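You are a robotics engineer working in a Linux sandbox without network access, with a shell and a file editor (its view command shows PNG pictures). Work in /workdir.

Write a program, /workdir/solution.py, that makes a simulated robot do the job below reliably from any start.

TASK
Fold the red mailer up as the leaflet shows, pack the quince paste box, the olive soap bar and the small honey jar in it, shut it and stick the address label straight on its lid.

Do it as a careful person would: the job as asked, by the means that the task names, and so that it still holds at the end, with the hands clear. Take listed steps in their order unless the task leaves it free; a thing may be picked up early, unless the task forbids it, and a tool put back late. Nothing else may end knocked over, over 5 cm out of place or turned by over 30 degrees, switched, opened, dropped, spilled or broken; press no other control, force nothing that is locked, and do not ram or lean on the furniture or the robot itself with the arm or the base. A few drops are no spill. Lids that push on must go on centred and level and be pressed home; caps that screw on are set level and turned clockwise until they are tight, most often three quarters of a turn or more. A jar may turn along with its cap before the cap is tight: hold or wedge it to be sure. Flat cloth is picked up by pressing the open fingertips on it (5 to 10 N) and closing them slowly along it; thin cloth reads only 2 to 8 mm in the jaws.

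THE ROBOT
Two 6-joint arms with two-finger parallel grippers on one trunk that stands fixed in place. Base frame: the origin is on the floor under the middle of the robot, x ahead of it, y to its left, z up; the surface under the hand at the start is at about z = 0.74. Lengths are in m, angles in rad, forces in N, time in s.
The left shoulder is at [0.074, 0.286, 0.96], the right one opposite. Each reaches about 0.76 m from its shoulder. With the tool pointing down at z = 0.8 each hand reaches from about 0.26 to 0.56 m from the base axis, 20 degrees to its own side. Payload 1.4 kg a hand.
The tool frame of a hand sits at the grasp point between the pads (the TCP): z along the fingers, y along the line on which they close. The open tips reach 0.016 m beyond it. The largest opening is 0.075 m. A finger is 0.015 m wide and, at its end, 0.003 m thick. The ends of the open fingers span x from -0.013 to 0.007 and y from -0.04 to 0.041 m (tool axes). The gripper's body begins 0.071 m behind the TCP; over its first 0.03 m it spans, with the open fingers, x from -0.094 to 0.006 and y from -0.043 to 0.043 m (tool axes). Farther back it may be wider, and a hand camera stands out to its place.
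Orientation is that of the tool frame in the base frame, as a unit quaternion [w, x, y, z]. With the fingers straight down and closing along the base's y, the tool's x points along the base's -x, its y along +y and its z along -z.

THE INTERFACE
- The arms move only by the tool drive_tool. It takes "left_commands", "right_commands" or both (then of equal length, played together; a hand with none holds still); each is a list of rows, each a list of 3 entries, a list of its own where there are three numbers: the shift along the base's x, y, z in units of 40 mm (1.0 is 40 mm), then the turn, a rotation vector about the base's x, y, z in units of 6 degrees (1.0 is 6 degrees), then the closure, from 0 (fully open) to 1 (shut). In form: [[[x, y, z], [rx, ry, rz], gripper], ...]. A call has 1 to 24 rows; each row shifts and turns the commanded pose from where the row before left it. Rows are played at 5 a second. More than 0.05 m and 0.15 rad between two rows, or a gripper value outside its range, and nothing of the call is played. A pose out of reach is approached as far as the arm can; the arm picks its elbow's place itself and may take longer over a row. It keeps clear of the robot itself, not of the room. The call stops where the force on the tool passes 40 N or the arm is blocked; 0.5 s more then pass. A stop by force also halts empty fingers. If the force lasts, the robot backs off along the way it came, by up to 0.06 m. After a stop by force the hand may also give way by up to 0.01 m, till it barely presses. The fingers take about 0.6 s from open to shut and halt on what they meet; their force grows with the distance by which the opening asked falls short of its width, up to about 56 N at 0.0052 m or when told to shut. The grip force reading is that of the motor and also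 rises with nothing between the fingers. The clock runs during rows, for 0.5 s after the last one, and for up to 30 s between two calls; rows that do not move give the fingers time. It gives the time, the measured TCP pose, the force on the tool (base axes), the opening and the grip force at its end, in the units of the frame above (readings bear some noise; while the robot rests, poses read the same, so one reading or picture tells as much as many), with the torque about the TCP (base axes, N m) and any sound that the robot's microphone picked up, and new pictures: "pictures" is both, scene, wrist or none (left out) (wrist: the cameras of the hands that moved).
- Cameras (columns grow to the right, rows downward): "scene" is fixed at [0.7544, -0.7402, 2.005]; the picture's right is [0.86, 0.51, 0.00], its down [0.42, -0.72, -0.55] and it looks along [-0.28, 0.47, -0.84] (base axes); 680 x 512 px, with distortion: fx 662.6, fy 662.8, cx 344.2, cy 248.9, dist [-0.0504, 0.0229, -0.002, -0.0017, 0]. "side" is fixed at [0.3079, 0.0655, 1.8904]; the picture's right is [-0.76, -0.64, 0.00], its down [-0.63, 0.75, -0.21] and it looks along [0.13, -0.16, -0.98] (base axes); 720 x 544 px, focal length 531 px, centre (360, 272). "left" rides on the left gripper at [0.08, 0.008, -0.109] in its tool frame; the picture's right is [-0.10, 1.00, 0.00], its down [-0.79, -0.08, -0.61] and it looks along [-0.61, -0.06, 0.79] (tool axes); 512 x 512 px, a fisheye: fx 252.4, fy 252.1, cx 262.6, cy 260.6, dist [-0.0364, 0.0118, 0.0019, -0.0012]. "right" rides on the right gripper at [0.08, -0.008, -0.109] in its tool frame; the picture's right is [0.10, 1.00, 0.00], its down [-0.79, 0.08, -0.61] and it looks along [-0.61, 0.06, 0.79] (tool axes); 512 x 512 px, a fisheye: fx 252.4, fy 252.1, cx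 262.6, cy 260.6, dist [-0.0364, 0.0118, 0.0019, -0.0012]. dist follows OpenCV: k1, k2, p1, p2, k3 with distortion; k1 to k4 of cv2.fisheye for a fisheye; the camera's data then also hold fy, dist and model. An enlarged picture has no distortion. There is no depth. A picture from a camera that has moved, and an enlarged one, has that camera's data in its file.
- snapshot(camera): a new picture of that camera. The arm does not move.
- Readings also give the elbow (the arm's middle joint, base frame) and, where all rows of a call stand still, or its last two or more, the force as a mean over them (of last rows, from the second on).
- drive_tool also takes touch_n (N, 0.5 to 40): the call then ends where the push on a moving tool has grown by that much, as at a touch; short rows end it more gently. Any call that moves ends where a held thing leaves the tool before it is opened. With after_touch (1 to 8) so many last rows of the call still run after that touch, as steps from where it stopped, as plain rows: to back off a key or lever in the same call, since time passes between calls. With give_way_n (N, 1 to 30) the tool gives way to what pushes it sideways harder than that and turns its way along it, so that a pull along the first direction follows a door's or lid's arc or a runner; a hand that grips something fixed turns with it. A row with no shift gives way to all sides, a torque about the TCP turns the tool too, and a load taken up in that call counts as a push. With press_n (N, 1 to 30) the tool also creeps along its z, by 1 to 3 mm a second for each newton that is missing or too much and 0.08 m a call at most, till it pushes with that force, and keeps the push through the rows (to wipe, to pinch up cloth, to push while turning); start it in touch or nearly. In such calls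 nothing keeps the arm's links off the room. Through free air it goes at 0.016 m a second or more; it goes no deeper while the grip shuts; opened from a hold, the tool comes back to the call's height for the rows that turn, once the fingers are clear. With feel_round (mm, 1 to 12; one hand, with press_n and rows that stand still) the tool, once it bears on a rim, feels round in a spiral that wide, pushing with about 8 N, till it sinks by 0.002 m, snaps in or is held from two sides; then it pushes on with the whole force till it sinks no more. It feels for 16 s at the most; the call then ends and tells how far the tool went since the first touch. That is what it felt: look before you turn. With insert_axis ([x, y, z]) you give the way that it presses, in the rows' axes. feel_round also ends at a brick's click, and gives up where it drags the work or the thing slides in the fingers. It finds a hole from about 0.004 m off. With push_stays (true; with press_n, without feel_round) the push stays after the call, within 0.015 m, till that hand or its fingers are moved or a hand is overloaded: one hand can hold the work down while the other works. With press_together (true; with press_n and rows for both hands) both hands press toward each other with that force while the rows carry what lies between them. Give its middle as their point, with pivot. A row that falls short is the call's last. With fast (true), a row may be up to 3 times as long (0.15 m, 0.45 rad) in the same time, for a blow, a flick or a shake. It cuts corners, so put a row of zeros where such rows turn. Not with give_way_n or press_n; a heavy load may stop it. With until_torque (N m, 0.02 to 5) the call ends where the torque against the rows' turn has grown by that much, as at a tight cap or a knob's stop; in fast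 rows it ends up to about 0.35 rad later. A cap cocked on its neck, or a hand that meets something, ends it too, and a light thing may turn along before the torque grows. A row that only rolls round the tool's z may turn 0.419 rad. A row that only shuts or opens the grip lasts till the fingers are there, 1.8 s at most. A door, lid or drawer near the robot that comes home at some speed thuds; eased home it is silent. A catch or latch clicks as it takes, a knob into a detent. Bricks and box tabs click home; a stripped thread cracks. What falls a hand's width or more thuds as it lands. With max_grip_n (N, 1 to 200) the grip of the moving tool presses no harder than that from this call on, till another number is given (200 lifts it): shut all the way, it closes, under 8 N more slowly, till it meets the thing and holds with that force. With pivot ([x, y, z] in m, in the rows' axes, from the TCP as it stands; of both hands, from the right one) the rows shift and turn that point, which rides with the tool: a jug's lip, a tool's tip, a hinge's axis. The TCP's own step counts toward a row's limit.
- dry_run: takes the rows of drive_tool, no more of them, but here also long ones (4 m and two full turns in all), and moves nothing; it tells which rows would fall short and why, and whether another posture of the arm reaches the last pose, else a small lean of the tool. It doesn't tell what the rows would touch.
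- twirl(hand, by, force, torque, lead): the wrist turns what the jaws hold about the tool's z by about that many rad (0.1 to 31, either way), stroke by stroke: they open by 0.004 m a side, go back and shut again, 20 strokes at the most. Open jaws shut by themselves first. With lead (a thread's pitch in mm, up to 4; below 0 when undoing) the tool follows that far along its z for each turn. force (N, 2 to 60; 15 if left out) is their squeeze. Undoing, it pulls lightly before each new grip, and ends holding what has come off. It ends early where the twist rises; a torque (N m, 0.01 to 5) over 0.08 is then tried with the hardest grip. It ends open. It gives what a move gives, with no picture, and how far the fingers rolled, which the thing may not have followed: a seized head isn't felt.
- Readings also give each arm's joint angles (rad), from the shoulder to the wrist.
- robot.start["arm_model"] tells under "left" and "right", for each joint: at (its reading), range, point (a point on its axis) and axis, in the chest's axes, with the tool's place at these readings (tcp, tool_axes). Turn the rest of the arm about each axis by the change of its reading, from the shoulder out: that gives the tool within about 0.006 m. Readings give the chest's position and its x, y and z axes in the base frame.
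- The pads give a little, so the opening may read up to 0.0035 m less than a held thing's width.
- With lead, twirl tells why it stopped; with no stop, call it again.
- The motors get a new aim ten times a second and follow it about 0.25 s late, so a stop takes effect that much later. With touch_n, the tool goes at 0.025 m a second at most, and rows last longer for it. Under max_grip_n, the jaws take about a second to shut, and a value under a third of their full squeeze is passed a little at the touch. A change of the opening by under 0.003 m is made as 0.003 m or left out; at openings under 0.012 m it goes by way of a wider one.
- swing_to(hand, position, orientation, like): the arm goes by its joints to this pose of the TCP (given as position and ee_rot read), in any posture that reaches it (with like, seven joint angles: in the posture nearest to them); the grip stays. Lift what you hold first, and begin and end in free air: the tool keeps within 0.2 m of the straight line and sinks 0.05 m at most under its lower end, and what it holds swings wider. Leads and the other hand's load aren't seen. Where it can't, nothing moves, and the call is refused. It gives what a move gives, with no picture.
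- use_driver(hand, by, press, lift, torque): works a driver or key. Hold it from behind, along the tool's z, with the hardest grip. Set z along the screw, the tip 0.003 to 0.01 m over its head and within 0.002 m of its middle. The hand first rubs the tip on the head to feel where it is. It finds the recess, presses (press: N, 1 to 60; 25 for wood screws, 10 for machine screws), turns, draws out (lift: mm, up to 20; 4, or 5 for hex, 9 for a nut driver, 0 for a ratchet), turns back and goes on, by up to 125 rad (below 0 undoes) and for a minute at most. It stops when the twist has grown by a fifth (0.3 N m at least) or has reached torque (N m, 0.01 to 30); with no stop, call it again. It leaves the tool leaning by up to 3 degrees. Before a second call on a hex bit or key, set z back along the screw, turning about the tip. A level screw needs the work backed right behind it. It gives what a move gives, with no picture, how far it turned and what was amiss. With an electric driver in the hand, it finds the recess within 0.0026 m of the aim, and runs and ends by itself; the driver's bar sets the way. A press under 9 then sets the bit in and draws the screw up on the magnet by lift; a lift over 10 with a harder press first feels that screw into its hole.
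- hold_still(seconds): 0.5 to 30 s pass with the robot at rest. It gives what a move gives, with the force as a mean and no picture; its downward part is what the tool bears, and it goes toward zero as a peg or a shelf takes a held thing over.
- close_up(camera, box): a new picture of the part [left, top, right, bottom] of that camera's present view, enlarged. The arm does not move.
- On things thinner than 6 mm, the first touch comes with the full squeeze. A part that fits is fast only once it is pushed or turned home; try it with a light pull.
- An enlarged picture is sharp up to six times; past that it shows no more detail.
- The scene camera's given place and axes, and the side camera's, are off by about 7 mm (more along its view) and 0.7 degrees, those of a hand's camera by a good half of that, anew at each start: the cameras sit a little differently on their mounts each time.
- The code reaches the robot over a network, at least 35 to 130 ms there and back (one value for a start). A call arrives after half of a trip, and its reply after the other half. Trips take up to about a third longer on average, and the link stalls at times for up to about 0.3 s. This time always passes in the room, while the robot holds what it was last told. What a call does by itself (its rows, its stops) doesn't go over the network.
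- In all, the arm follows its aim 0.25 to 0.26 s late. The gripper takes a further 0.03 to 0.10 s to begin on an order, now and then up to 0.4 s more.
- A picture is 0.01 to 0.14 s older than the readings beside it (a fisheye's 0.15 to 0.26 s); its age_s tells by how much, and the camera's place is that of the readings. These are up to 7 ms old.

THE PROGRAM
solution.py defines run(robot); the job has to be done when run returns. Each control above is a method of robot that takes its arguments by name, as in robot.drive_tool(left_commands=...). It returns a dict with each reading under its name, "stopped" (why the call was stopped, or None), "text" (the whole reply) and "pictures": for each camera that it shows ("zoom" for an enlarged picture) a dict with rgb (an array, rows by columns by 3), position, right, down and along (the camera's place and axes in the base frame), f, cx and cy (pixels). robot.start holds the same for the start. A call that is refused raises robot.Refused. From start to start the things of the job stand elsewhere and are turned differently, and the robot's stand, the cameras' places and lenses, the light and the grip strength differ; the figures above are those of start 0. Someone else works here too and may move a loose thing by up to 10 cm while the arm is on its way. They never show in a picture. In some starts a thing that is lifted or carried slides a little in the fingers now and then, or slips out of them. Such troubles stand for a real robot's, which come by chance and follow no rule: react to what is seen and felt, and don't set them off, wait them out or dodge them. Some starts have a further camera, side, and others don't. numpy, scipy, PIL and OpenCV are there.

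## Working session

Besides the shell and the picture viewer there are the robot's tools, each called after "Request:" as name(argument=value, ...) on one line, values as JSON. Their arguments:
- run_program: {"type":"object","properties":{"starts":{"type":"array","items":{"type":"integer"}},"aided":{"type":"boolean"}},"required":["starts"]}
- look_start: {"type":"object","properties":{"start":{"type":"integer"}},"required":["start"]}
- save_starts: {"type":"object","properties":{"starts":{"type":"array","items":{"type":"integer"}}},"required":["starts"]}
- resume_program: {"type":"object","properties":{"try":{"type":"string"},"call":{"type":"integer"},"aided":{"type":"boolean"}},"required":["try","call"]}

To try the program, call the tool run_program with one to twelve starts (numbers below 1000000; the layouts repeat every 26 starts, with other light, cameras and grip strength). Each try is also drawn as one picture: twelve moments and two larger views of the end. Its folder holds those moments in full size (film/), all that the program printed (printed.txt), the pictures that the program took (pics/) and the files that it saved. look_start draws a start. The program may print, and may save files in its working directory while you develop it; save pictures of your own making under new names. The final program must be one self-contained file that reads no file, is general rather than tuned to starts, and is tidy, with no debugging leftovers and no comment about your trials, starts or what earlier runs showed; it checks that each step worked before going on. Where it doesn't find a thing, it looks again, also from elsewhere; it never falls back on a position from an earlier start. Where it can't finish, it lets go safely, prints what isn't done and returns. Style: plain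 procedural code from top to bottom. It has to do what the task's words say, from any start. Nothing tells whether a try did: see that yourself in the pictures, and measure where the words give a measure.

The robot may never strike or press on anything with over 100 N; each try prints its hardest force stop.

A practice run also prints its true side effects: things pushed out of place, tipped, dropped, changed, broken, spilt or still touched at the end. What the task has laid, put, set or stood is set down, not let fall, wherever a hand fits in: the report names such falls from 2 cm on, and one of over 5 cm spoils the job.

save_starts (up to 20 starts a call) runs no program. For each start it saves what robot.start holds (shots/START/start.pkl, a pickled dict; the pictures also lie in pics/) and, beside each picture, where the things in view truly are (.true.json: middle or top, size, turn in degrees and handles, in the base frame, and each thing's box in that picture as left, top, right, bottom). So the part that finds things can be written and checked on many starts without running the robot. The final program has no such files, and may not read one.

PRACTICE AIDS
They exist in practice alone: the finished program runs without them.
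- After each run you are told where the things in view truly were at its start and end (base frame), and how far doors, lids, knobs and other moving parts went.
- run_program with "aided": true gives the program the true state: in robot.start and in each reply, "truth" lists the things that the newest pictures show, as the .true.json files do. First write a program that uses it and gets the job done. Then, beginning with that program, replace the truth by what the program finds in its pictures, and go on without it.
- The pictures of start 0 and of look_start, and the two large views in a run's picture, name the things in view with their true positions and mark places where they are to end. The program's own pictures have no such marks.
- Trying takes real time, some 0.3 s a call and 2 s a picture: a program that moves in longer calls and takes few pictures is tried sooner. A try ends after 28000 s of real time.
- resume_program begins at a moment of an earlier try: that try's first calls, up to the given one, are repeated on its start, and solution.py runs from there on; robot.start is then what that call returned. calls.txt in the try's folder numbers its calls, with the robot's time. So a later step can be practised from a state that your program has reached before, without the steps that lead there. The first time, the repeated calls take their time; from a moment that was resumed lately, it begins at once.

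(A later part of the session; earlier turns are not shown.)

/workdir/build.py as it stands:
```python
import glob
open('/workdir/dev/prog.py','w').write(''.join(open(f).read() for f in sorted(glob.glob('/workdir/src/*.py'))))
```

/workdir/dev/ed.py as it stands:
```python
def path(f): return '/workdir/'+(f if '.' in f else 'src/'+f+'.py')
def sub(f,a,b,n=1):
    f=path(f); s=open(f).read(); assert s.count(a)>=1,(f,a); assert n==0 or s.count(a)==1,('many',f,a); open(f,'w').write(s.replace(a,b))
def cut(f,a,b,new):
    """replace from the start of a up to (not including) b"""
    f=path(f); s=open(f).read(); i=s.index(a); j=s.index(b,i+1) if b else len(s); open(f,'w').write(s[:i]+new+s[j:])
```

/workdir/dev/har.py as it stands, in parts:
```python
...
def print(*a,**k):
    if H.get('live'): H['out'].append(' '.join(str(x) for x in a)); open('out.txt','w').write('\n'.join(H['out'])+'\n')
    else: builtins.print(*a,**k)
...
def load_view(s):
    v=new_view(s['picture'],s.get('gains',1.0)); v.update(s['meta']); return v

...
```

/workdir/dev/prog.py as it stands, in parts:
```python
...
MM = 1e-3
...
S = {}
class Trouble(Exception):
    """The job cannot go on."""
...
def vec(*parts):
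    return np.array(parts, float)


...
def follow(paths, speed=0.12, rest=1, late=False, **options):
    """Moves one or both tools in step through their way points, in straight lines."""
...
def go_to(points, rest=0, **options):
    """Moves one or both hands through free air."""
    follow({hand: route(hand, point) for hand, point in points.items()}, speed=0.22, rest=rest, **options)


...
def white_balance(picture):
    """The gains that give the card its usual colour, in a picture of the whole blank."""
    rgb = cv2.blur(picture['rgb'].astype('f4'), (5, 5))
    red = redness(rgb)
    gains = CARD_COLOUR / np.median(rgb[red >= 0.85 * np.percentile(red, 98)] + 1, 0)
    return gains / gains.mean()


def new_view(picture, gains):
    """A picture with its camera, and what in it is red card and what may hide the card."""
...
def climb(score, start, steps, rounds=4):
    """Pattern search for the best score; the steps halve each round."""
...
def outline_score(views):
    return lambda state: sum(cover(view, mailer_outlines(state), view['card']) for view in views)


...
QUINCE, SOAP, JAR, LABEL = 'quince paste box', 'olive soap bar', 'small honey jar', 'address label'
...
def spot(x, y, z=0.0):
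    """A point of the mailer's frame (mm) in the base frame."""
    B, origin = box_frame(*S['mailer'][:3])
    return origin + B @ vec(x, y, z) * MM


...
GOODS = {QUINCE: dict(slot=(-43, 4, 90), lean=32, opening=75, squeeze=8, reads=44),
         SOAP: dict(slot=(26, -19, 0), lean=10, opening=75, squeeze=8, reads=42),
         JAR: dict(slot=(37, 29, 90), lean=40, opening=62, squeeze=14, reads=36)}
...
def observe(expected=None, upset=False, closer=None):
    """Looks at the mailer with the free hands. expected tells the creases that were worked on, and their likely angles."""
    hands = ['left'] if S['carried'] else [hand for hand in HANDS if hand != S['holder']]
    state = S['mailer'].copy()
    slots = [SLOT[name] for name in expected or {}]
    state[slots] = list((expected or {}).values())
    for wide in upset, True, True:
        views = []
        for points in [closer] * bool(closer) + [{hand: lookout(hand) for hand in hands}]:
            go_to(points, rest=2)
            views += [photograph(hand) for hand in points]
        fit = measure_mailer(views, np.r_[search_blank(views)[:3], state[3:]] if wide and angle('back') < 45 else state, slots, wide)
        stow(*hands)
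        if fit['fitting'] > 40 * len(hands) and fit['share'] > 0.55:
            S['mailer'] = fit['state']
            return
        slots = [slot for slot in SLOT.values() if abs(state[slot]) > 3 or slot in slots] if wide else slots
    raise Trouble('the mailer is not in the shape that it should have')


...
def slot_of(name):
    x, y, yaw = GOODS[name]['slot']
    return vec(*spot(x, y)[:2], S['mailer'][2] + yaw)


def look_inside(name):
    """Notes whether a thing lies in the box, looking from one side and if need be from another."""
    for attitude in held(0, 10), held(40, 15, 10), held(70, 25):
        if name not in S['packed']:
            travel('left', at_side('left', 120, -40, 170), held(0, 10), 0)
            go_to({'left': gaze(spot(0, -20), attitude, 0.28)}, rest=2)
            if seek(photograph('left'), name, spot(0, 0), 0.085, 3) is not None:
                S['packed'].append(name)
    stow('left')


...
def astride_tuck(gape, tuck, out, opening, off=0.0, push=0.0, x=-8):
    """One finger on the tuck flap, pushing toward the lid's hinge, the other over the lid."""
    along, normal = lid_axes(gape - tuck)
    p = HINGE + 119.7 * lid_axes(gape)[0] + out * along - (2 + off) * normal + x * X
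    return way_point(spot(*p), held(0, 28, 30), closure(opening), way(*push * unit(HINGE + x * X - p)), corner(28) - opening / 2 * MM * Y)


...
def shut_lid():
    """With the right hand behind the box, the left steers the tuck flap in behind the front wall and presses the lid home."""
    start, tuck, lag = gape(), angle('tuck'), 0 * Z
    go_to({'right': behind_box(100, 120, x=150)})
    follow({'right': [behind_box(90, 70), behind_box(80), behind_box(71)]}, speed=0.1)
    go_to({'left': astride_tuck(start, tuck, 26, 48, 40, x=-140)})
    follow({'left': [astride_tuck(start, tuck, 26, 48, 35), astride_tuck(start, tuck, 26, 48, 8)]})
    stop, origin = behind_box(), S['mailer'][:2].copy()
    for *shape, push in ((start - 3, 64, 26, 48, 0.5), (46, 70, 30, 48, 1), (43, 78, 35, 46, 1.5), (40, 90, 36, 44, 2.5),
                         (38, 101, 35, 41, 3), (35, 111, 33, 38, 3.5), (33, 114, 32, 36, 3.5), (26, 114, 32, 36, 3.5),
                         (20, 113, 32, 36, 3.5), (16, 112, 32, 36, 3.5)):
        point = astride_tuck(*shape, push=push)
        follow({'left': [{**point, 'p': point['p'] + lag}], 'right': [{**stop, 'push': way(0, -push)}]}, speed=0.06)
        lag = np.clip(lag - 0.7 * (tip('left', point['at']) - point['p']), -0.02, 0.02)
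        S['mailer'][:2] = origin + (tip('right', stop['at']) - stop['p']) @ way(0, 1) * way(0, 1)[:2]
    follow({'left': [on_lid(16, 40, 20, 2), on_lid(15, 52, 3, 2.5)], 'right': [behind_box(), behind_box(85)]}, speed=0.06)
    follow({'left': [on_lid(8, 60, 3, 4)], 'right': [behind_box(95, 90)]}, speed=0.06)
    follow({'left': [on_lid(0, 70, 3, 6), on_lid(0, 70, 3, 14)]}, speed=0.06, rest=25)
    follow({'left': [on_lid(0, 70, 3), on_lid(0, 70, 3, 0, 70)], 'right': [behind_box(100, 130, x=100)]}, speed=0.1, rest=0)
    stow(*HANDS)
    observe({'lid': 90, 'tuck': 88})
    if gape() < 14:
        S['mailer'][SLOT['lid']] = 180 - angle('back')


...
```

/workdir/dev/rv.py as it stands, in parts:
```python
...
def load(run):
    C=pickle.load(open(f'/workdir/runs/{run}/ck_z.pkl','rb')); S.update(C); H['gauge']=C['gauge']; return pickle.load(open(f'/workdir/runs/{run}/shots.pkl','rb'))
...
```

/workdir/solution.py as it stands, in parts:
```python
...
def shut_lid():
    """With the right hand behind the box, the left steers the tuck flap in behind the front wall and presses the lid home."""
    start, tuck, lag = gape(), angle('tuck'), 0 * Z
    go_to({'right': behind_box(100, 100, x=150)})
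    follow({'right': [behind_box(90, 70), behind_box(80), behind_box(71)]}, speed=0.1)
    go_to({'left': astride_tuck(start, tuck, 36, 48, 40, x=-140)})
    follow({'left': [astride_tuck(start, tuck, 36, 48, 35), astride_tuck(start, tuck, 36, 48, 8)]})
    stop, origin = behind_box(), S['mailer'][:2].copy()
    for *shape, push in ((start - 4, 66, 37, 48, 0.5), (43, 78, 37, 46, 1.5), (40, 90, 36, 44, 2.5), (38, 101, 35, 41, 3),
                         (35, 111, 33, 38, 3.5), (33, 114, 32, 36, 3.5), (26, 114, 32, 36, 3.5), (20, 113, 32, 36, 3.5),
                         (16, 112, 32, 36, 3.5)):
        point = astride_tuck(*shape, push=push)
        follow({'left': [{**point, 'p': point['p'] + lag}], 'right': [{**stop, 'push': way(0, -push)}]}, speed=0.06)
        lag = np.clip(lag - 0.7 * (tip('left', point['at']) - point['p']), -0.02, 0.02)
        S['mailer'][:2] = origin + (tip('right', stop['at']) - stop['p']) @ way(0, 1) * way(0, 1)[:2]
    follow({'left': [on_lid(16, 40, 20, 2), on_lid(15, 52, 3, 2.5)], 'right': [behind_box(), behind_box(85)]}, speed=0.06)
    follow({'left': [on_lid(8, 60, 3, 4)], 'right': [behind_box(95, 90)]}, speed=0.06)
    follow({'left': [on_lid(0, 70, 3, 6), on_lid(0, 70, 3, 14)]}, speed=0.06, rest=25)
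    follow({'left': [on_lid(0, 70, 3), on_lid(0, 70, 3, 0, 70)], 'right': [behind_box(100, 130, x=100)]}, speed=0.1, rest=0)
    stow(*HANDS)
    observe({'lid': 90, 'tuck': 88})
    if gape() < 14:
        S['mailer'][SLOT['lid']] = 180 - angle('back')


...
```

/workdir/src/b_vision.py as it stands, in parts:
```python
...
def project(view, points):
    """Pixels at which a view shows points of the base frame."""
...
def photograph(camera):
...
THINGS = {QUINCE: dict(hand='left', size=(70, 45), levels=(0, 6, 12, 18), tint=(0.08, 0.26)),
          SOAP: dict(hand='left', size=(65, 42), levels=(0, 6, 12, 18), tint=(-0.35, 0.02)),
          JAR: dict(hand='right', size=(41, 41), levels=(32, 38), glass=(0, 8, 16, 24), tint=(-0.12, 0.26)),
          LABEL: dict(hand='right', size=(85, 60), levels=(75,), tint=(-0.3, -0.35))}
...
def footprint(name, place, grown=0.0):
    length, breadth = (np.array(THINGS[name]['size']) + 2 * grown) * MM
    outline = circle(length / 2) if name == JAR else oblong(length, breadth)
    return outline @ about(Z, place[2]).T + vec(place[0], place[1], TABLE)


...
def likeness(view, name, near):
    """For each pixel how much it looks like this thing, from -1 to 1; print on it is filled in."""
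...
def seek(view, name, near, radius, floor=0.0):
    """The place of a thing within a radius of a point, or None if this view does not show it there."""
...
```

View /tmp/m.png

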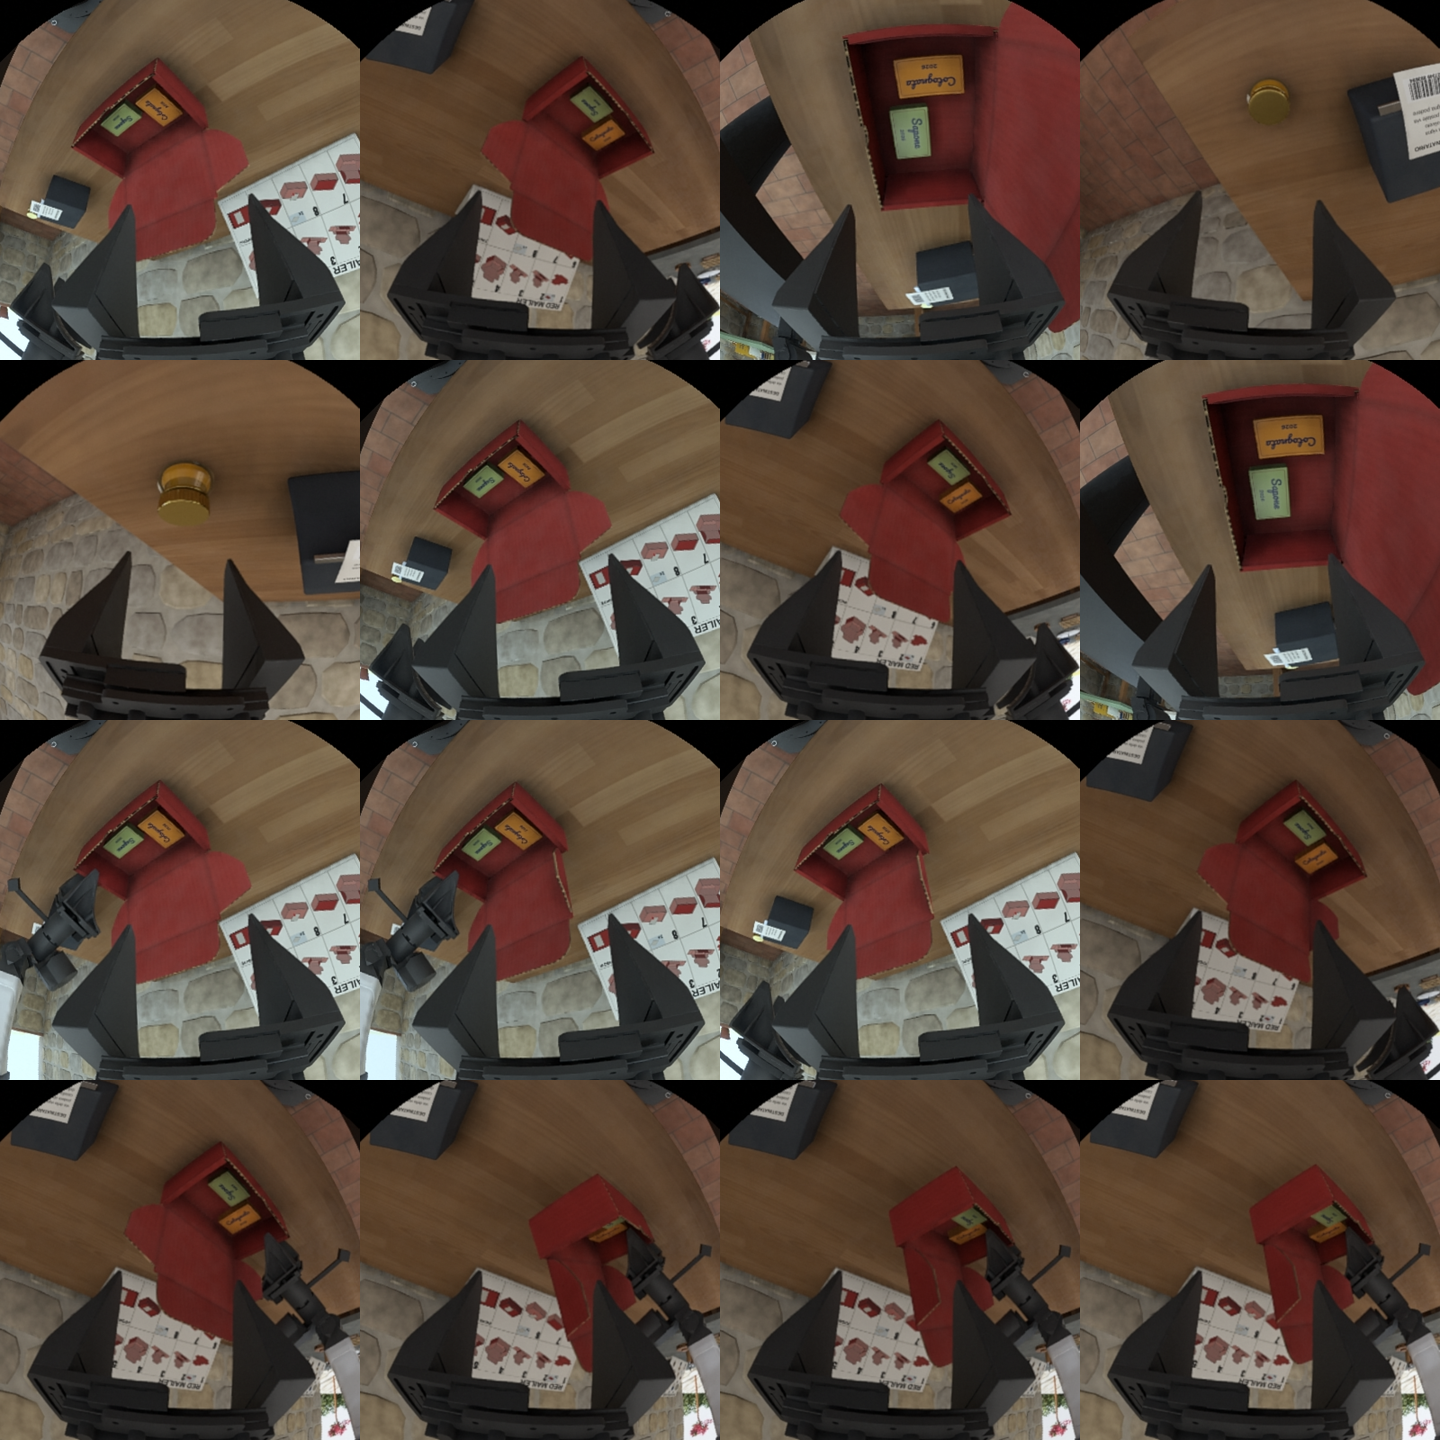

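```bash
cd /workdir; sed -n '/^QUINCE/,$p' src/b_vision.py | sed -n 1,125p; sed -n '/^def pick_up/,/^def parking/p' src/d_goods.py | head -75
```

```text
QUINCE, SOAP, JAR, LABEL = 'quince paste box', 'olive soap bar', 'small honey jar', 'address label'
THINGS = {QUINCE: dict(hand='left', size=(70, 45), levels=(0, 6, 12, 18), tint=(0.08, 0.26)),
          SOAP: dict(hand='left', size=(65, 42), levels=(0, 6, 12, 18), tint=(-0.35, 0.02)),
          JAR: dict(hand='right', size=(41, 41), levels=(32, 38), glass=(0, 8, 16, 24), tint=(-0.12, 0.26)),
          LABEL: dict(hand='right', size=(85, 60), levels=(75,), tint=(-0.3, -0.35))}
TINTS = [(0, 0), (0.7, -0.25), (-0.3, -0.35)]


def oblong(length, breadth):
    corners = np.array([(1, 1, 0), (0, 1, 0), (-1, 1, 0), (-1, 0, 0), (-1, -1, 0), (0, -1, 0), (1, -1, 0), (1, 0, 0)])
    return corners * vec(length, breadth, 0) / 2


def circle(radius):
    return np.array([radius * vec(*heading(a), 0) for a in range(0, 360, 20)])


def footprint(name, place, grown=0.0):
    length, breadth = (np.array(THINGS[name]['size']) + 2 * grown) * MM
    outline = circle(length / 2) if name == JAR else oblong(length, breadth)
    return outline @ about(Z, place[2]).T + vec(place[0], place[1], TABLE)


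def tints(view, near):
    """Each pixel's tint and brightness, relative to the table's about a point; None if the view shows too little of it."""
    logs = np.log(view['rgb'] + 6)
    tint, light = logs[..., :2] - logs[..., 1:], view['rgb'].mean(-1)
    warmth = np.minimum(view['rgb'][..., 0] - view['rgb'][..., 1], view['rgb'][..., 1] - view['rgb'][..., 2])
    ground = np.stack(np.meshgrid(np.arange(0.28, 0.68, 0.015), np.arange(-0.55, 0.55, 0.015), TABLE), -1).reshape(-1, 3)
    pixels = project(view, ground[np.argsort(np.linalg.norm(ground - near, axis=1))])
    pixels = pixels[sample(view['card'], pixels) < -0.9][:400]
    if len(pixels) < 20:
        return None
    usual = lambda layer: np.median(sample(layer, pixels))
    return tint - (usual(tint[..., 0]), usual(tint[..., 1])), light / usual(light), warmth / usual(warmth)


def table_edge(view, side):
    """How far to the left (side -1) or right (side 1) the table is seen to go on."""
    layers, edge = tints(view, vec(0.46, -0.42 * side, TABLE)), 0.5
    while layers and edge < 0.7:
        pixels = project(view, np.array([(x, -side * (edge + 0.01), TABLE) for x in np.arange(0.32, 0.6, 0.01)]))
        if (sample(np.linalg.norm(layers[0], axis=-1), pixels, 1.0) < 0.07).mean() < 0.3:
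            break
        edge += 0.01
    return edge


def likeness(view, name, near):
    """For each pixel how much it looks like this thing, from -1 to 1; print on it is filled in."""
    layers = tints(view, near)
    if layers is None:
        return -np.ones_like(view['red'])
    tint, light, warmth = layers
    own = THINGS[name]['tint']
    others = np.min([np.linalg.norm(tint - other, axis=-1) for other in TINTS if other != own], 0)
    layer = np.clip((others - np.linalg.norm(tint - own, axis=-1)) / 0.12, -1, 1)
    if name == LABEL:
        layer = np.minimum(layer, np.clip((light - 1.1) / 0.4, -1, 1))
    if name == QUINCE:
        layer = np.maximum(layer, np.clip((warmth - 1.45) / 0.2, -1, 1))
    size = 2 * int(0.005 * view['f'] / np.linalg.norm(near - view['p'])) + 1
    return cv2.morphologyEx(layer.astype('f4'), cv2.MORPH_CLOSE, cv2.getStructuringElement(cv2.MORPH_ELLIPSE, (size, size)))


def seek(view, name, near, radius, floor=0.0):
    """The place of a thing within a radius of a point, or None if this view does not show it there."""
    levels = (np.array(THINGS[name]['levels']) + floor) * MM
    whole = np.r_[(np.array(THINGS[name].get('glass', ())) + floor) * MM, levels]
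    near = vec(near[0], near[1], TABLE + levels[-1])
    layer = likeness(view, name, near)
    steps = np.arange(-radius - 0.06, radius + 0.06, 0.004)
    grid = near + np.stack(np.meshgrid(steps, steps, 0), -1)[:, :, 0]
    plan = sample(layer, project(view, grid), -1.0)
    size = THINGS[name]['size'][1] // 10 * 2 + 1
    contrast = cv2.blur(plan, (size, size)) - cv2.blur(plan, (3 * size, 3 * size))
    contrast[(np.linalg.norm(grid - near, axis=-1) > radius) | (grid[..., 0] > 0.76) | (grid[..., 0] < 0.17)] = -9
    solid = lambda place, heights, grown=0.0: [footprint(name, place, grown) + height * Z for height in heights]
    like, unlike, ones = np.maximum(layer, 0), np.minimum(layer, 0), np.ones_like(layer)
    score = lambda place: cover(view, solid(place, whole), like) + cover(view, solid(place, levels), unlike)
    for _ in range(3):
        peak = grid[np.unravel_index(contrast.argmax(), contrast.shape)]
        starts = [vec(*peak[:2], yaw) for yaw in ((0,) if name == JAR else (0, 45, 90, 135))]
        place = max((climb(score, start, vec(0.006, 0.006, 12 * (name != JAR)), 5) for start in starts), key=lambda result: result[1])[0]
        (value, area), body, wide = (vec(cover(view, outlines, layer), cover(view, outlines, ones))
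                                     for outlines in (solid(place, levels), solid(place, whole), solid(place, whole, 14)))
        if area > 80 and value > 0.4 * area and (wide - body)[0] < -0.25 * (wide - body)[1]:
            return vec(*place[:2], wrap(place[2], 180))
        contrast[np.linalg.norm(grid - peak, axis=-1) < 0.04] = -9
    return None
def pick_up(name, leans):
    """Lifts a thing a little. Returns the hand's lean, or None if no grasp with such a lean reaches it."""
    hand = THINGS[name]['hand']
    for _ in range(5):
        place = find(name)
        grasp = choose_grasp(name, place, leans)
        if grasp is None:
            return None
        yaw, lean = grasp
        go_to({hand: grasp_point(name, vec(*place[:2], yaw), lean, 60)}, rest=2)
        seen = seek(photograph(hand), name, place, 0.03)
        if seen is None or np.linalg.norm((seen - place)[:2]) > 0.012 or abs(wrap(seen[2] - place[2], 180)) > 8:
            continue
        at = lambda height, opening=None: grasp_point(name, vec(*seen[:2], yaw), lean, height, opening)
        follow({hand: [at(THINGS[name]['levels'][-1] * 0.4 + 20)]}, rest=0)
        settle(hand)
        follow({hand: [at(0)]}, speed=0.06)
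        follow({hand: [at(0, 0)]}, rest=4, max_grip_n=GOODS[name]['squeeze'])
        if holds(name):
            follow({hand: [at(25, 0)]}, speed=0.08)
            if holds(name):
                S.update(carried=name, taken=(vec(*seen[:2], yaw), lean))
                return lean
        follow({hand: [way_point(grip=at(0)['grip']), at(70)]}, max_grip_n=200)
    raise Trouble(f'the {name} cannot be picked up')


def set_down(name, place, lean, floor=0.0):
    """Lowers the held thing from close over a place, lets it go and lifts the hand off it."""
    hand = THINGS[name]['hand']
    at = lambda height, opening=0: grasp_point(name, place, lean, floor + height, opening)
    settle(hand)
    follow({hand: [at(0), {**at(0), 'push': -1.5 * Z}]}, speed=0.04, rest=2, carrying=True)
    opening = THINGS[name]['size'][1] + 11
    follow({hand: [at(0, opening)]}, rest=2, max_grip_n=200)
    S['carried'] = None
    follow({hand: [at(45, opening)]}, rest=0)


def put_back():
    """Sets the carried thing down where it was taken, if it is still in the fingers."""
    name, (place, lean) = S['carried'], S['taken']
    hand = THINGS[name]['hand']
    if holds(name):
        follow({hand: [way_point(vec(*tip(hand)[:2], TABLE + 0.12), push=0 * Z)]}, rest=0, carrying=True)
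        follow({hand: route(hand, grasp_point(name, place, lean, 105, 0)) + [grasp_point(name, place, lean, 20, 0)]}, carrying=True)
        set_down(name, place, lean)
        S['things'][name] = place
    S['carried'] = None


def choose_parking(name, lean):
    """A free place for the held thing, out of the way, and if there is one, where the grasp for packing reaches it."""
    hand, now = THINGS[name]['hand'], S['things'][name]
    nearest = min([0.375] + [place[0] for other, place in S['things'].items() if other != LABEL])
    places = [vec(x, -y * OUT[hand], yaw * OUT[hand]) for x in np.arange(nearest, 0.63, 0.025)
              for y in np.arange(0.3, max(0.49, S['edges'][hand] - 0.05), 0.02) for yaw in (0, -30, -60, 30)]
    places.sort(key=lambda place: np.linalg.norm((place - now)[:2]) + abs(place[2]) / 600)
    both = lean, GOODS[name]['lean']
    for least, gap, leans in (6, 0.035, both), (0, 0.035, both), (0, 0.015, both), (0, 0.015, [lean]):
        for place in places:
            if not in_the_way(name, place, 8) and gap_to_others(name, footprint(name, place)) > gap and \
                    all(grasp_ease(name, place, each) >= least for each in leans):
                return place
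    raise Trouble(f'there is no free place for the {name}')


def outward(hand, p, least=0.0):
    """The hand's attitude for touching a point, leaning out as far as the reach needs, and its lowest point then."""
    lean = np.clip((distance(hand, p) - 0.39) / 0.0042, least, 45)
    return down(azimuth(hand, p), lean), corner(lean)


def touch_down(p, press, at=TIP):
    """Way points that land a point of the hand softly and then press with it."""
```

```bash
cd /workdir; sed -n '/^def cover/,/^def climb/p' src/b_vision.py; cat > /tmp/e.py <<'E'
import sys; sys.path.insert(0,'/workdir/dev')
from ed import *
sub('b_vision','''def seek(view, name, near, radius, floor=0.0):
    """The place of a thing within a radius of a point, or None if this view does not show it there."""''','''def seek(view, name, near, radius, floor=0.0, others=()):
    """The place of a thing within a radius of a point, or None if this view does not show it there.

    others are the names and places of things near by, which must not be taken for it."""''')
sub('b_vision','''    layer = likeness(view, name, near)
    steps''','''    layer = likeness(view, name, near)
    for other, place in others:
        corners = np.vstack([footprint(other, place, 4) + (level + floor) * MM * Z for level in THINGS[other]['levels']])
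        cv2.fillConvexPoly(layer, cv2.convexHull(project(view, corners).astype('i4')), -1)
    steps''')
sub('f_shut','''            if seek(photograph('left'), name, spot(0, 0), 0.085, 3) is not None:
                S['packed'].append(name)
''','''            if lies_inside(photograph('left'), name):
                S['packed'].append(name)
''')
sub('f_shut','''def look_inside(name):''','''def lies_inside(view, name):
    """Whether a view shows a thing in the box beside those packed before it."""
    others = []
    for thing in S['packed'] + [name]:
        place = seek(view, thing, spot(0, 0), 0.085, 3, others)
        others.append((thing, slot_of(thing) if place is None else place))
    return place is not None


def look_inside(name):''')
sub('f_shut',"""    go_to({'left': astride_tuck(start, tuck, 26, 48, 40, x=-140)})
    follow({'left': [astride_tuck(start, tuck, 26, 48, 35), astride_tuck(start, tuck, 26, 48, 8)]})
""","""    go_to({'left': astride_tuck(start, tuck, 36, 48, 40, x=-140)})
    follow({'left': [astride_tuck(start, tuck, 36, 48, 35), astride_tuck(start, tuck, 36, 48, 8)]})
""")
sub('f_shut',"""((start - 3, 64, 26, 48, 0.5), (46, 70, 30, 48, 1), (43, 78, 35, 46, 1.5), (40, 90, 36, 44, 2.5),
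                         (38, 101, 35, 41, 3), (35, 111, 33, 38, 3.5), (33, 114, 32, 36, 3.5), (26, 114, 32, 36, 3.5),
                         (20, 113, 32, 36, 3.5), (16, 112, 32, 36, 3.5)):""","""((start - 4, 66, 37, 48, 0.5), (43, 78, 37, 46, 1.5), (40, 90, 36, 44, 2.5), (38, 101, 35, 41, 3),
                         (35, 111, 33, 38, 3.5), (33, 114, 32, 36, 3.5), (26, 114, 32, 36, 3.5), (20, 113, 32, 36, 3.5),
                         (16, 112, 32, 36, 3.5)):""")
sub('e_fold',"""    raise Trouble('the mailer is not in the shape that it should have')""","""    raise (Balked if S['holder'] else Trouble)('the mailer is not in the shape that it should have')""")
E
python3 /tmp/e.py; python3 build.py; cat > dev/inside.py <<'E'
import sys,glob,pickle; sys.path.insert(0,'/workdir/dev')
from har import *
from multiprocessing import Pool
def one(d):
    out=[]
    try: shots=pickle.load(open(d+'/shots.pkl','rb'))
    except Exception: return out
    for s in shots:
        if s['tag'].startswith('look_inside') and not np.isnan(s['true'][0]):
            v=load_view(s); S['mailer']=s['belief']; G=list(GOODS)
            there=[g for g in G if g in s['truth'] and np.linalg.norm(np.array(s['truth'][g]['centre'][:2])-s['true'][:2])<.09]
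            for i,g in enumerate(G):
                if all(o in there for o in G[:i]):
                    S['packed']=G[:i]; out.append((g[:6],g in there,seek(v,g,spot(0,0),.085,3) is not None,P.lies_inside(v,g),d.split('/')[-1],s['n']))
    return out
R=sum(Pool(8).map(one,[d for d in sorted(glob.glob('/workdir/runs/1[012][0-9]_*'))]),[])
from collections import Counter
print('(thing, there, old, new)',sorted(Counter(r[:4] for r in R).items())); print([r for r in R if r[1]!=r[3]])
E
python3 dev/inside.py
```

```text
def cover(view, outlines, layer):
    """Sum of a layer of the picture over what the outlines cover."""
    pixels = np.round(project(view, np.vstack(outlines)) * 16).astype(np.int32)
    mask = np.zeros(layer.shape, np.uint8)
    for polygon in np.split(pixels, np.cumsum([len(outline) for outline in outlines])[:-1]):
        cv2.fillPoly(mask, [polygon], 1, shift=4)
    return cv2.mean(layer, mask)[0] * cv2.countNonZero(mask)


def climb(score, start, steps, rounds=4):
(thing, there, old, new) [(('olive ', False, False, False), 29), (('olive ', True, True, True), 57), (('quince', False, False, False), 3), (('quince', True, True, True), 86), (('small ', False, False, False), 13), (('small ', False, True, False), 16), (('small ', True, True, True), 28)]
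[]
```

```bash
cd /workdir; cat dev/endcheck2.py | head -30; sed -n '/^def new_view/,/^def project/p' src/b_vision.py
```

```text
import sys,glob,pickle,json; sys.path.insert(0,'/workdir/dev')
import numpy as np, cv2
src=open('/workdir/dev/endcheck.py').read().split('run=sys.argv')[0]; exec(src)
ref=view(pickle.load(open('/tmp/ec.pkl','rb'))[0][1][-36+13]); tiles=[]
for D in sum([sorted(glob.glob(f'/workdir/runs/{a}')) for a in sys.argv[1:]],[]):
    fs=sorted(glob.glob(D+'/pics/*_left.png')+glob.glob(D+'/pics/*_right.png'),key=lambda f:int(f.split('/')[-1].split('_')[0]))
    near=[f for f in fs if np.linalg.norm(view(f)['p']-ref['p'])<.05 and np.abs(view(f)['R']-ref['R']).max()<.2]
    t=np.hstack([crop(near[-1],vec(.415,.02,.77),.14,200),crop(fs[-1],vec(.435,.018,.79),.14,200)])
    cv2.putText(t,D[-4:],(3,16),0,.55,(255,255,255),2); tiles.append(t)
while len(tiles)%4: tiles.append(0*tiles[0])
cv2.imwrite('/tmp/m.png',np.vstack([np.hstack(tiles[i:i+4]) for i in range(0,len(tiles),4)]))
def new_view(picture, gains):
    """A picture with its camera, and what in it is red card and what may hide the card."""
    rgb = cv2.GaussianBlur((picture['rgb'] * gains).astype('f4'), (0, 0), 0.6)
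    light, red = rgb.mean(-1), redness(rgb)
    grey = np.ptp(rgb, axis=-1) < 0.33 * rgb.max(-1) + 3
    card = np.where(grey, -0.15, np.clip((red - 0.21) / 0.08, -1, 1)).astype('f4')
    return dict(rgb=rgb, red=red, hand=(grey & (light < 100)).astype('f4'), card=card,
                p=np.array(picture['position']), R=nearest_rotation(np.array([picture[k] for k in ('right', 'down', 'along')]).T),
                f=picture['f'], fy=picture.get('fy', picture['f']), cx=picture['cx'], cy=picture['cy'],
                dist=picture.get('dist', np.zeros(5)), fisheye=picture.get('model') == 'fisheye')


def camera_pose(view, errors):
    """Where a hand camera really was, given the errors of its arm and of its mount."""
    p, R = true_chain(S[view['arm']], view['q'], view['way'], errors)[:2]
    return p + R @ (view['mount'][0] + errors[12:15]), R @ turn(errors[15:18]) @ view['mount'][1]


def photograph(camera):
    if camera in HANDS:
        come_to_rest(camera)
    picture, gains = S['robot'].snapshot(camera=camera)['pictures'][camera], S['gains'].setdefault(camera, [])
    if not S['rounds'] or not gains:
        gains.append(white_balance(picture))
    view = new_view(picture, np.median(gains, 0))
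    if camera in HANDS:
        p, R = chain(S[camera], joints(camera))[:2]
        view.update(arm=camera, q=joints(camera), way=S[camera]['way'].copy(), mount=(R.T @ (view['p'] - p), R.T @ view['R']))
        view['p'], view['R'] = camera_pose(view, S[camera]['errors'])
    return view


def cover(view, outlines, layer):
    """Sum of a layer of the picture over what the outlines cover."""
    pixels = np.round(project(view, np.vstack(outlines)) * 16).astype(np.int32)
    mask = np.zeros(layer.shape, np.uint8)
    for polygon in np.split(pixels, np.cumsum([len(outline) for outline in outlines])[:-1]):
        cv2.fillPoly(mask, [polygon], 1, shift=4)
    return cv2.mean(layer, mask)[0] * cv2.countNonZero(mask)


def climb(score, start, steps, rounds=4):
    """Pattern search for the best score; the steps halve each round."""
    best, value = np.array(start, float), score(np.array(start, float))
    for size in 0.5 ** np.arange(rounds):
        for _ in range(12):
            before = value
            for step in np.diag(steps)[np.nonzero(steps)] * size:
                for trial in best + step, best - step:
                    new = score(trial)
                    if new > value:
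                        best, value = trial, new
                        break
            if value == before:
                break
    return best, value


def outline_score(views):
    return lambda state: sum(cover(view, mailer_outlines(state), view['card']) for view in views)


def strikes(eye, points, frames, skip):
    """The least share of the way from the eye to each point at which the line of sight meets a panel."""
    least = np.full(len(points), np.inf)
    for i, (R, t) in enumerate(zip(*frames)):
        start, ray = (eye - t) @ R, (points - eye) @ R
        for level in 0.0003, 0.0027:
            share = (level - start[2]) / (ray[:, 2] + 1e-12)
            met = (within(i, start + share[:, None] * ray) > 0) & (share > 0) & (skip != i)
            least = np.where(met, np.minimum(least, share), least)
    return least


def seen_edges(view, frames):
    """Points where this view has to show red card ending: their panel, place and the way out of the red."""
    owner, points, normals, cut = EDGES
    R, t = frames[0][owner], frames[1][owner]
    points, normals = np.einsum('nij,nj->ni', R, points) + t, np.einsum('nij,nj->ni', R, normals)
    ray = points - view['p']
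    pixel = np.linalg.norm(ray, axis=1, keepdims=True) / view['f']
    ray = ray / (pixel * view['f'])
    facing = -(ray * R[:, :, 2]).sum(1, keepdims=True)
    out = cross(cross(normals, R[:, :, 2]), ray)
    out *= np.sign((out * normals).sum(1, keepdims=True)) / np.linalg.norm(out, axis=1, keepdims=True)
    points = points + 0.0015 * np.where(cut[:, None], np.sign(facing) * R[:, :, 2], out)
    free = np.isinf(strikes(view['p'], points + 2 * pixel * out, frames, owner))
    rim = cut & (-(ray * normals).sum(1) * 0.003 > 1.1 * pixel[:, 0])
    rim &= strikes(view['p'], points + 0.7 * pixel * out, frames, owner) > 0.995
    keep = (free | rim) & (np.abs(facing[:, 0]) > 0.12)
    return owner[keep], points[keep], out[keep]


def find_edges(view, layer, points, out, span):
    """Looks across predicted edges for the drop of a layer: offsets in pixels, their gradients, and what was found."""
    at = project(view, points)
    slopes = np.stack([project(view, points + 1e-4 * axis) - at for axis in np.eye(3)], -1) / 1e-4
    tangent = np.einsum('nij,nj->ni', slopes, cross(out, points - view['p']))
    normal = tangent[:, ::-1] * (1, -1) / np.linalg.norm(tangent, axis=1, keepdims=True)
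    normal *= np.sign(np.einsum('ni,nij,nj->n', normal, slopes, out))[:, None]
    steps = np.arange(-span - 2.5, span + 2.6, 0.5)
    line = at[:, None] + steps[:, None] * normal[:, None]
    level, hidden = sample(layer, line), sample(view['hand'], line, 1.0)
    drop = (level[:, 2:-6] - level[:, 6:-2]) * (level[:, 2:-6] > 0.2)
    merit = np.minimum(drop, 0.25) * np.exp(-0.5 * (steps[4:-4] / span) ** 2) + 0.3 * drop
    i, k = np.arange(len(at)), 1 + merit[:, 1:-1].argmax(1)
    for _ in range(2):
        k = np.clip(k + (drop[i, k + 1] > drop[i, k]) - (drop[i, k - 1] > drop[i, k]).astype(int), 1, drop.shape[1] - 2)
    before, peak, after = drop[i, k - 1], drop[i, k], drop[i, k + 1]
    offset = steps[k + 4] + np.clip(0.25 * (before - after) / np.minimum(before - 2 * peak + after, -1e-6), -0.5, 0.5)
    shown = sample(view['hand'], at[:, None] + vec(-1.5, 2.5)[:, None] * normal[:, None], 1.0).max(1) < 0.5
    return offset, np.einsum('ni,nij->nj', normal, slopes), (peak > 0.05) & (hidden[i, k + 8] < 0.5), shown


def fit_mailer(views, state, spread, spans=(8, 5, 3, 2, 2), slack=(0.001, 0.005)):
    """Fits the mailer's state, and the cameras' poses within their slack, to the edges of the red card."""
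    spread = np.r_[spread, np.tile(np.repeat(slack, 3), len(views))]
    change, size = np.zeros(len(spread)), len(state)
    for span in spans:
        now = state + change[:size]
        frames = R, t = panel_frames(now)
        rows, offsets, found, shown, owners, moved = [], [], [], [], [], []
        for n, view in enumerate(views):
            own = slice(size + 6 * n, size + 6 * n + 6)
            view = {**view, 'p': view['p'] + change[own][:3], 'R': turn(change[own][3:]) @ view['R']}
            owner, points, out = seen_edges(view, frames)
            offset, slope, good, clear = find_edges(view, view['red'], points, out, span)
            J = np.zeros((len(points), len(spread)))
            J[:, :2], J[:, 2] = slope[:, :2], np.radians(cross(points - t[0], slope)[:, 2])
            J[:, own] = -np.hstack([slope, cross(points - view['p'], slope)])
            carrier = owner.copy()
            for i in range(len(NAMES) - 1, 0, -1):
                J[:, 2 + i] = (carrier == i) * np.radians(cross(points - R[i] @ CREASE[i] - t[i], slope) @ R[i] @ CREASE_AXIS[i])
                carrier[carrier == i] = PARENT[i]
            for store, item in zip((rows, offsets, found, shown, owners, moved), (J, offset, good, clear, owner, view)):
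                store.append(item)
        J, offset, found, shown, owner = (np.concatenate(part) for part in (rows, offsets, found, shown, owners))
        J, scale, step = J * spread, max(0.6, span / 4), np.zeros(len(spread))
        for _ in range(5):
            weight = 0.25 * found / (scale ** 2 + (offset - J @ step) ** 2)
            information = J.T @ (J * weight[:, None]) + np.eye(len(spread))
            step = np.linalg.solve(information, J.T @ (weight * offset) - change / (spread + 1e-12))
        change += step * spread
    fits = found & (np.abs(offset - J @ step) < 1.2)
    return dict(state=state + change[:size], views=moved, fitting=int(fits.sum()), share=fits.sum() / max(1, (fits | shown).sum()),
                doubt=np.linalg.inv(information) * np.outer(spread, spread),
                panels={name: (int(fits[owner == i].sum()), int((fits | shown)[owner == i].sum())) for i, name in enumerate(NAMES)})


def search_blank(views):
    """The flat blank's state from its outline, wherever on the table it lies."""
    score, flat = outline_score(views), np.zeros(len(NAMES) - 1)
    places = [vec(x, y) for x in np.arange(0.26, 0.7, 0.07) for y in np.arange(-0.35, 0.4, 0.07)]
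    blot = lambda c: [vec(*c, TABLE) + 0.13 * vec(*heading(a), 0) for a in range(0, 360, 30)]
    middle = max(places, key=lambda c: sum(cover(view, [np.array(blot(c))], view['card']) for view in views))
    steps = np.r_[0.03, 0.03, 8, flat]
    starts = [climb(score, np.r_[middle - 0.055 * heading(yaw + 90), yaw, flat], steps, 1) for yaw in range(0, 360, 20)]
    starts.sort(key=lambda start: -start[1])
    return max((climb(score, start[0], steps / 2) for start in starts[:3]), key=lambda result: result[1])[0]


# ---------------------------------------------------------------- finding the goods and the label
# A thing's place is x, y and the bearing of its long side. A tint is log(red / green) and log(green / blue), less the table's.

QUINCE, SOAP, JAR, LABEL = 'quince paste box', 'olive soap bar', 'small honey jar', 'address label'
THINGS = {QUINCE: dict(hand='left', size=(70, 45), levels=(0, 6, 12, 18), tint=(0.08, 0.26)),
          SOAP: dict(hand='left', size=(65, 42), levels=(0, 6, 12, 18), tint=(-0.35, 0.02)),
          JAR: dict(hand='right', size=(41, 41), levels=(32, 38), glass=(0, 8, 16, 24), tint=(-0.12, 0.26)),
          LABEL: dict(hand='right', size=(85, 60), levels=(75,), tint=(-0.3, -0.35))}
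TINTS = [(0, 0), (0.7, -0.25), (-0.3, -0.35)]


def oblong(length, breadth):
    corners = np.array([(1, 1, 0), (0, 1, 0), (-1, 1, 0), (-1, 0, 0), (-1, -1, 0), (0, -1, 0), (1, -1, 0), (1, 0, 0)])
    return corners * vec(length, breadth, 0) / 2


def circle(radius):
    return np.array([radius * vec(*heading(a), 0) for a in range(0, 360, 20)])


def footprint(name, place, grown=0.0):
    length, breadth = (np.array(THINGS[name]['size']) + 2 * grown) * MM
    outline = circle(length / 2) if name == JAR else oblong(length, breadth)
    return outline @ about(Z, place[2]).T + vec(place[0], place[1], TABLE)


def tints(view, near):
    """Each pixel's tint and brightness, relative to the table's about a point; None if the view shows too little of it."""
    logs = np.log(view['rgb'] + 6)
    tint, light = logs[..., :2] - logs[..., 1:], view['rgb'].mean(-1)
    warmth = np.minimum(view['rgb'][..., 0] - view['rgb'][..., 1], view['rgb'][..., 1] - view['rgb'][..., 2])
    ground = np.stack(np.meshgrid(np.arange(0.28, 0.68, 0.015), np.arange(-0.55, 0.55, 0.015), TABLE), -1).reshape(-1, 3)
    pixels = project(view, ground[np.argsort(np.linalg.norm(ground - near, axis=1))])
    pixels = pixels[sample(view['card'], pixels) < -0.9][:400]
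    if len(pixels) < 20:
        return None
    usual = lambda layer: np.median(sample(layer, pixels))
    return tint - (usual(tint[..., 0]), usual(tint[..., 1])), light / usual(light), warmth / usual(warmth)


def table_edge(view, side):
    """How far to the left (side -1) or right (side 1) the table is seen to go on."""
    layers, edge = tints(view, vec(0.46, -0.42 * side, TABLE)), 0.5
    while layers and edge < 0.7:
        pixels = project(view, np.array([(x, -side * (edge + 0.01), TABLE) for x in np.arange(0.32, 0.6, 0.01)]))
        if (sample(np.linalg.norm(layers[0], axis=-1), pixels, 1.0) < 0.07).mean() < 0.3:
            break
        edge += 0.01
    return edge


def likeness(view, name, near):
    """For each pixel how much it looks like this thing, from -1 to 1; print on it is filled in."""
    layers = tints(view, near)
    if layers is None:
        return -np.ones_like(view['red'])
    tint, light, warmth = layers
    own = THINGS[name]['tint']
    others = np.min([np.linalg.norm(tint - other, axis=-1) for other in TINTS if other != own], 0)
    layer = np.clip((others - np.linalg.norm(tint - own, axis=-1)) / 0.12, -1, 1)
    if name == LABEL:
        layer = np.minimum(layer, np.clip((light - 1.1) / 0.4, -1, 1))
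    if name == QUINCE:
        layer = np.maximum(layer, np.clip((warmth - 1.45) / 0.2, -1, 1))
    size = 2 * int(0.005 * view['f'] / np.linalg.norm(near - view['p'])) + 1
    return cv2.morphologyEx(layer.astype('f4'), cv2.MORPH_CLOSE, cv2.getStructuringElement(cv2.MORPH_ELLIPSE, (size, size)))


def seek(view, name, near, radius, floor=0.0, others=()):
    """The place of a thing within a radius of a point, or None if this view does not show it there.

    others are the names and places of things near by, which must not be taken for it."""
    levels = (np.array(THINGS[name]['levels']) + floor) * MM
    whole = np.r_[(np.array(THINGS[name].get('glass', ())) + floor) * MM, levels]
    near = vec(near[0], near[1], TABLE + levels[-1])
    layer = likeness(view, name, near)
    for other, place in others:
        corners = np.vstack([footprint(other, place, 4) + (level + floor) * MM * Z for level in THINGS[other]['levels']])
        cv2.fillConvexPoly(layer, cv2.convexHull(project(view, corners).astype('i4')), -1)
    steps = np.arange(-radius - 0.06, radius + 0.06, 0.004)
    grid = near + np.stack(np.meshgrid(steps, steps, 0), -1)[:, :, 0]
    plan = sample(layer, project(view, grid), -1.0)
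    size = THINGS[name]['size'][1] // 10 * 2 + 1
    contrast = cv2.blur(plan, (size, size)) - cv2.blur(plan, (3 * size, 3 * size))
    contrast[(np.linalg.norm(grid - near, axis=-1) > radius) | (grid[..., 0] > 0.76) | (grid[..., 0] < 0.17)] = -9
    solid = lambda place, heights, grown=0.0: [footprint(name, place, grown) + height * Z for height in heights]
    like, unlike, ones = np.maximum(layer, 0), np.minimum(layer, 0), np.ones_like(layer)
    score = lambda place: cover(view, solid(place, whole), like) + cover(view, solid(place, levels), unlike)
    for _ in range(3):
        peak = grid[np.unravel_index(contrast.argmax(), contrast.shape)]
        starts = [vec(*peak[:2], yaw) for yaw in ((0,) if name == JAR else (0, 45, 90, 135))]
        place = max((climb(score, start, vec(0.006, 0.006, 12 * (name != JAR)), 5) for start in starts), key=lambda result: result[1])[0]
        (value, area), body, wide = (vec(cover(view, outlines, layer), cover(view, outlines, ones))
                                     for outlines in (solid(place, levels), solid(place, whole), solid(place, whole, 14)))
        if area > 80 and value > 0.4 * area and (wide - body)[0] < -0.25 * (wide - body)[1]:
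            return vec(*place[:2], wrap(place[2], 180))
        contrast[np.linalg.norm(grid - peak, axis=-1) < 0.04] = -9
    return None
```

```bash
cd /workdir; cat > dev/inside2.py <<'E'
import sys,glob,pickle,json; sys.path.insert(0,'/workdir/dev')
from har import *
from multiprocessing import Pool
def pic(f): j=json.load(open(f[:-4]+'.json')); j['rgb']=cv2.imread(f)[:,:,::-1]; return j
ref=new_view(pic('/workdir/runs/127_start5246/pics/757_left.png'),1.)
base=pickle.load(open('/workdir/runs/121_start5229/ck_packed.pkl','rb'))['mailer']
def one(D):
    fs=sorted(glob.glob(D+'/pics/*_left.png'),key=lambda f:int(f.split('/')[-1].split('_')[0])); gains=np.median([white_balance(pic(f)) for f in fs[:5]],0); out=''; 
    near=[f for f in fs if np.linalg.norm(np.array(json.load(open(f[:-4]+'.json'))['position'])-ref['p'])<.07 and np.abs(np.array(json.load(open(f[:-4]+'.json'))['along'])-ref['R'][:,2]).max()<.15]
    for f in near:
        v=new_view(pic(f),gains); S['mailer']=climb(outline_score([v]),base,np.r_[.02,.02,5,np.zeros(16)],4)[0]; G=list(GOODS); out+=' '
        for i,g in enumerate(G): S['packed']=G[:i]; out+='QSJ'[i] if P.lies_inside(v,g) else '-'
    return D[-4:],out
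R=Pool(8).map(one,sum([sorted(glob.glob(f'/workdir/runs/{a}_*')) for a in sys.argv[1:]],[]))
print(len(R),[r for r in R if r[1]!=' Q-- QS- QSJ'])
E
python3 dev/inside2.py 114 119 120 127
```

```text
48 [('5202', ' --- Q-- QS- QSJ'), ('5206', ''), ('5211', ' Q-- QS- QS-'), ('5212', ' --- Q-- QS- QSJ'), ('5228', ''), ('5246', ' Q-- QS- QS-'), ('5249', ' Q-- QS- QS-')]
```

```bash
cd /workdir; cat > /tmp/a.py <<'E'
import sys; sys.argv=['x']; exec(open('/workdir/dev/inside2.py').read().split('R=Pool')[0])
tiles=[]
for D in '/workdir/runs/114_start5211','/workdir/runs/127_start5249':
    fs=sorted(glob.glob(D+'/pics/*_left.png'),key=lambda f:int(f.split('/')[-1].split('_')[0])); gains=np.median([white_balance(pic(f)) for f in fs[:5]],0)
    f=[f for f in fs if np.linalg.norm(np.array(pic(f)['position'])-ref['p'])<.07 and np.abs(np.array(pic(f)['along'])-ref['R'][:,2]).max()<.15][-1]; print(f)
    v=new_view(pic(f),gains); L=likeness(v,JAR,vec(.415,.02,.78))
    for im in cv2.imread(f),np.repeat(((L+1)*127).astype('uint8')[...,None],3,2): tiles.append(cv2.resize(im[20:280,140:400],(400,400),interpolation=cv2.INTER_CUBIC))
cv2.imwrite('/tmp/m.png',np.hstack(tiles))
E
python3 /tmp/a.py
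```

```text
/workdir/runs/114_start5211/pics/980_left.png
/workdir/runs/127_start5249/pics/759_left.png
```

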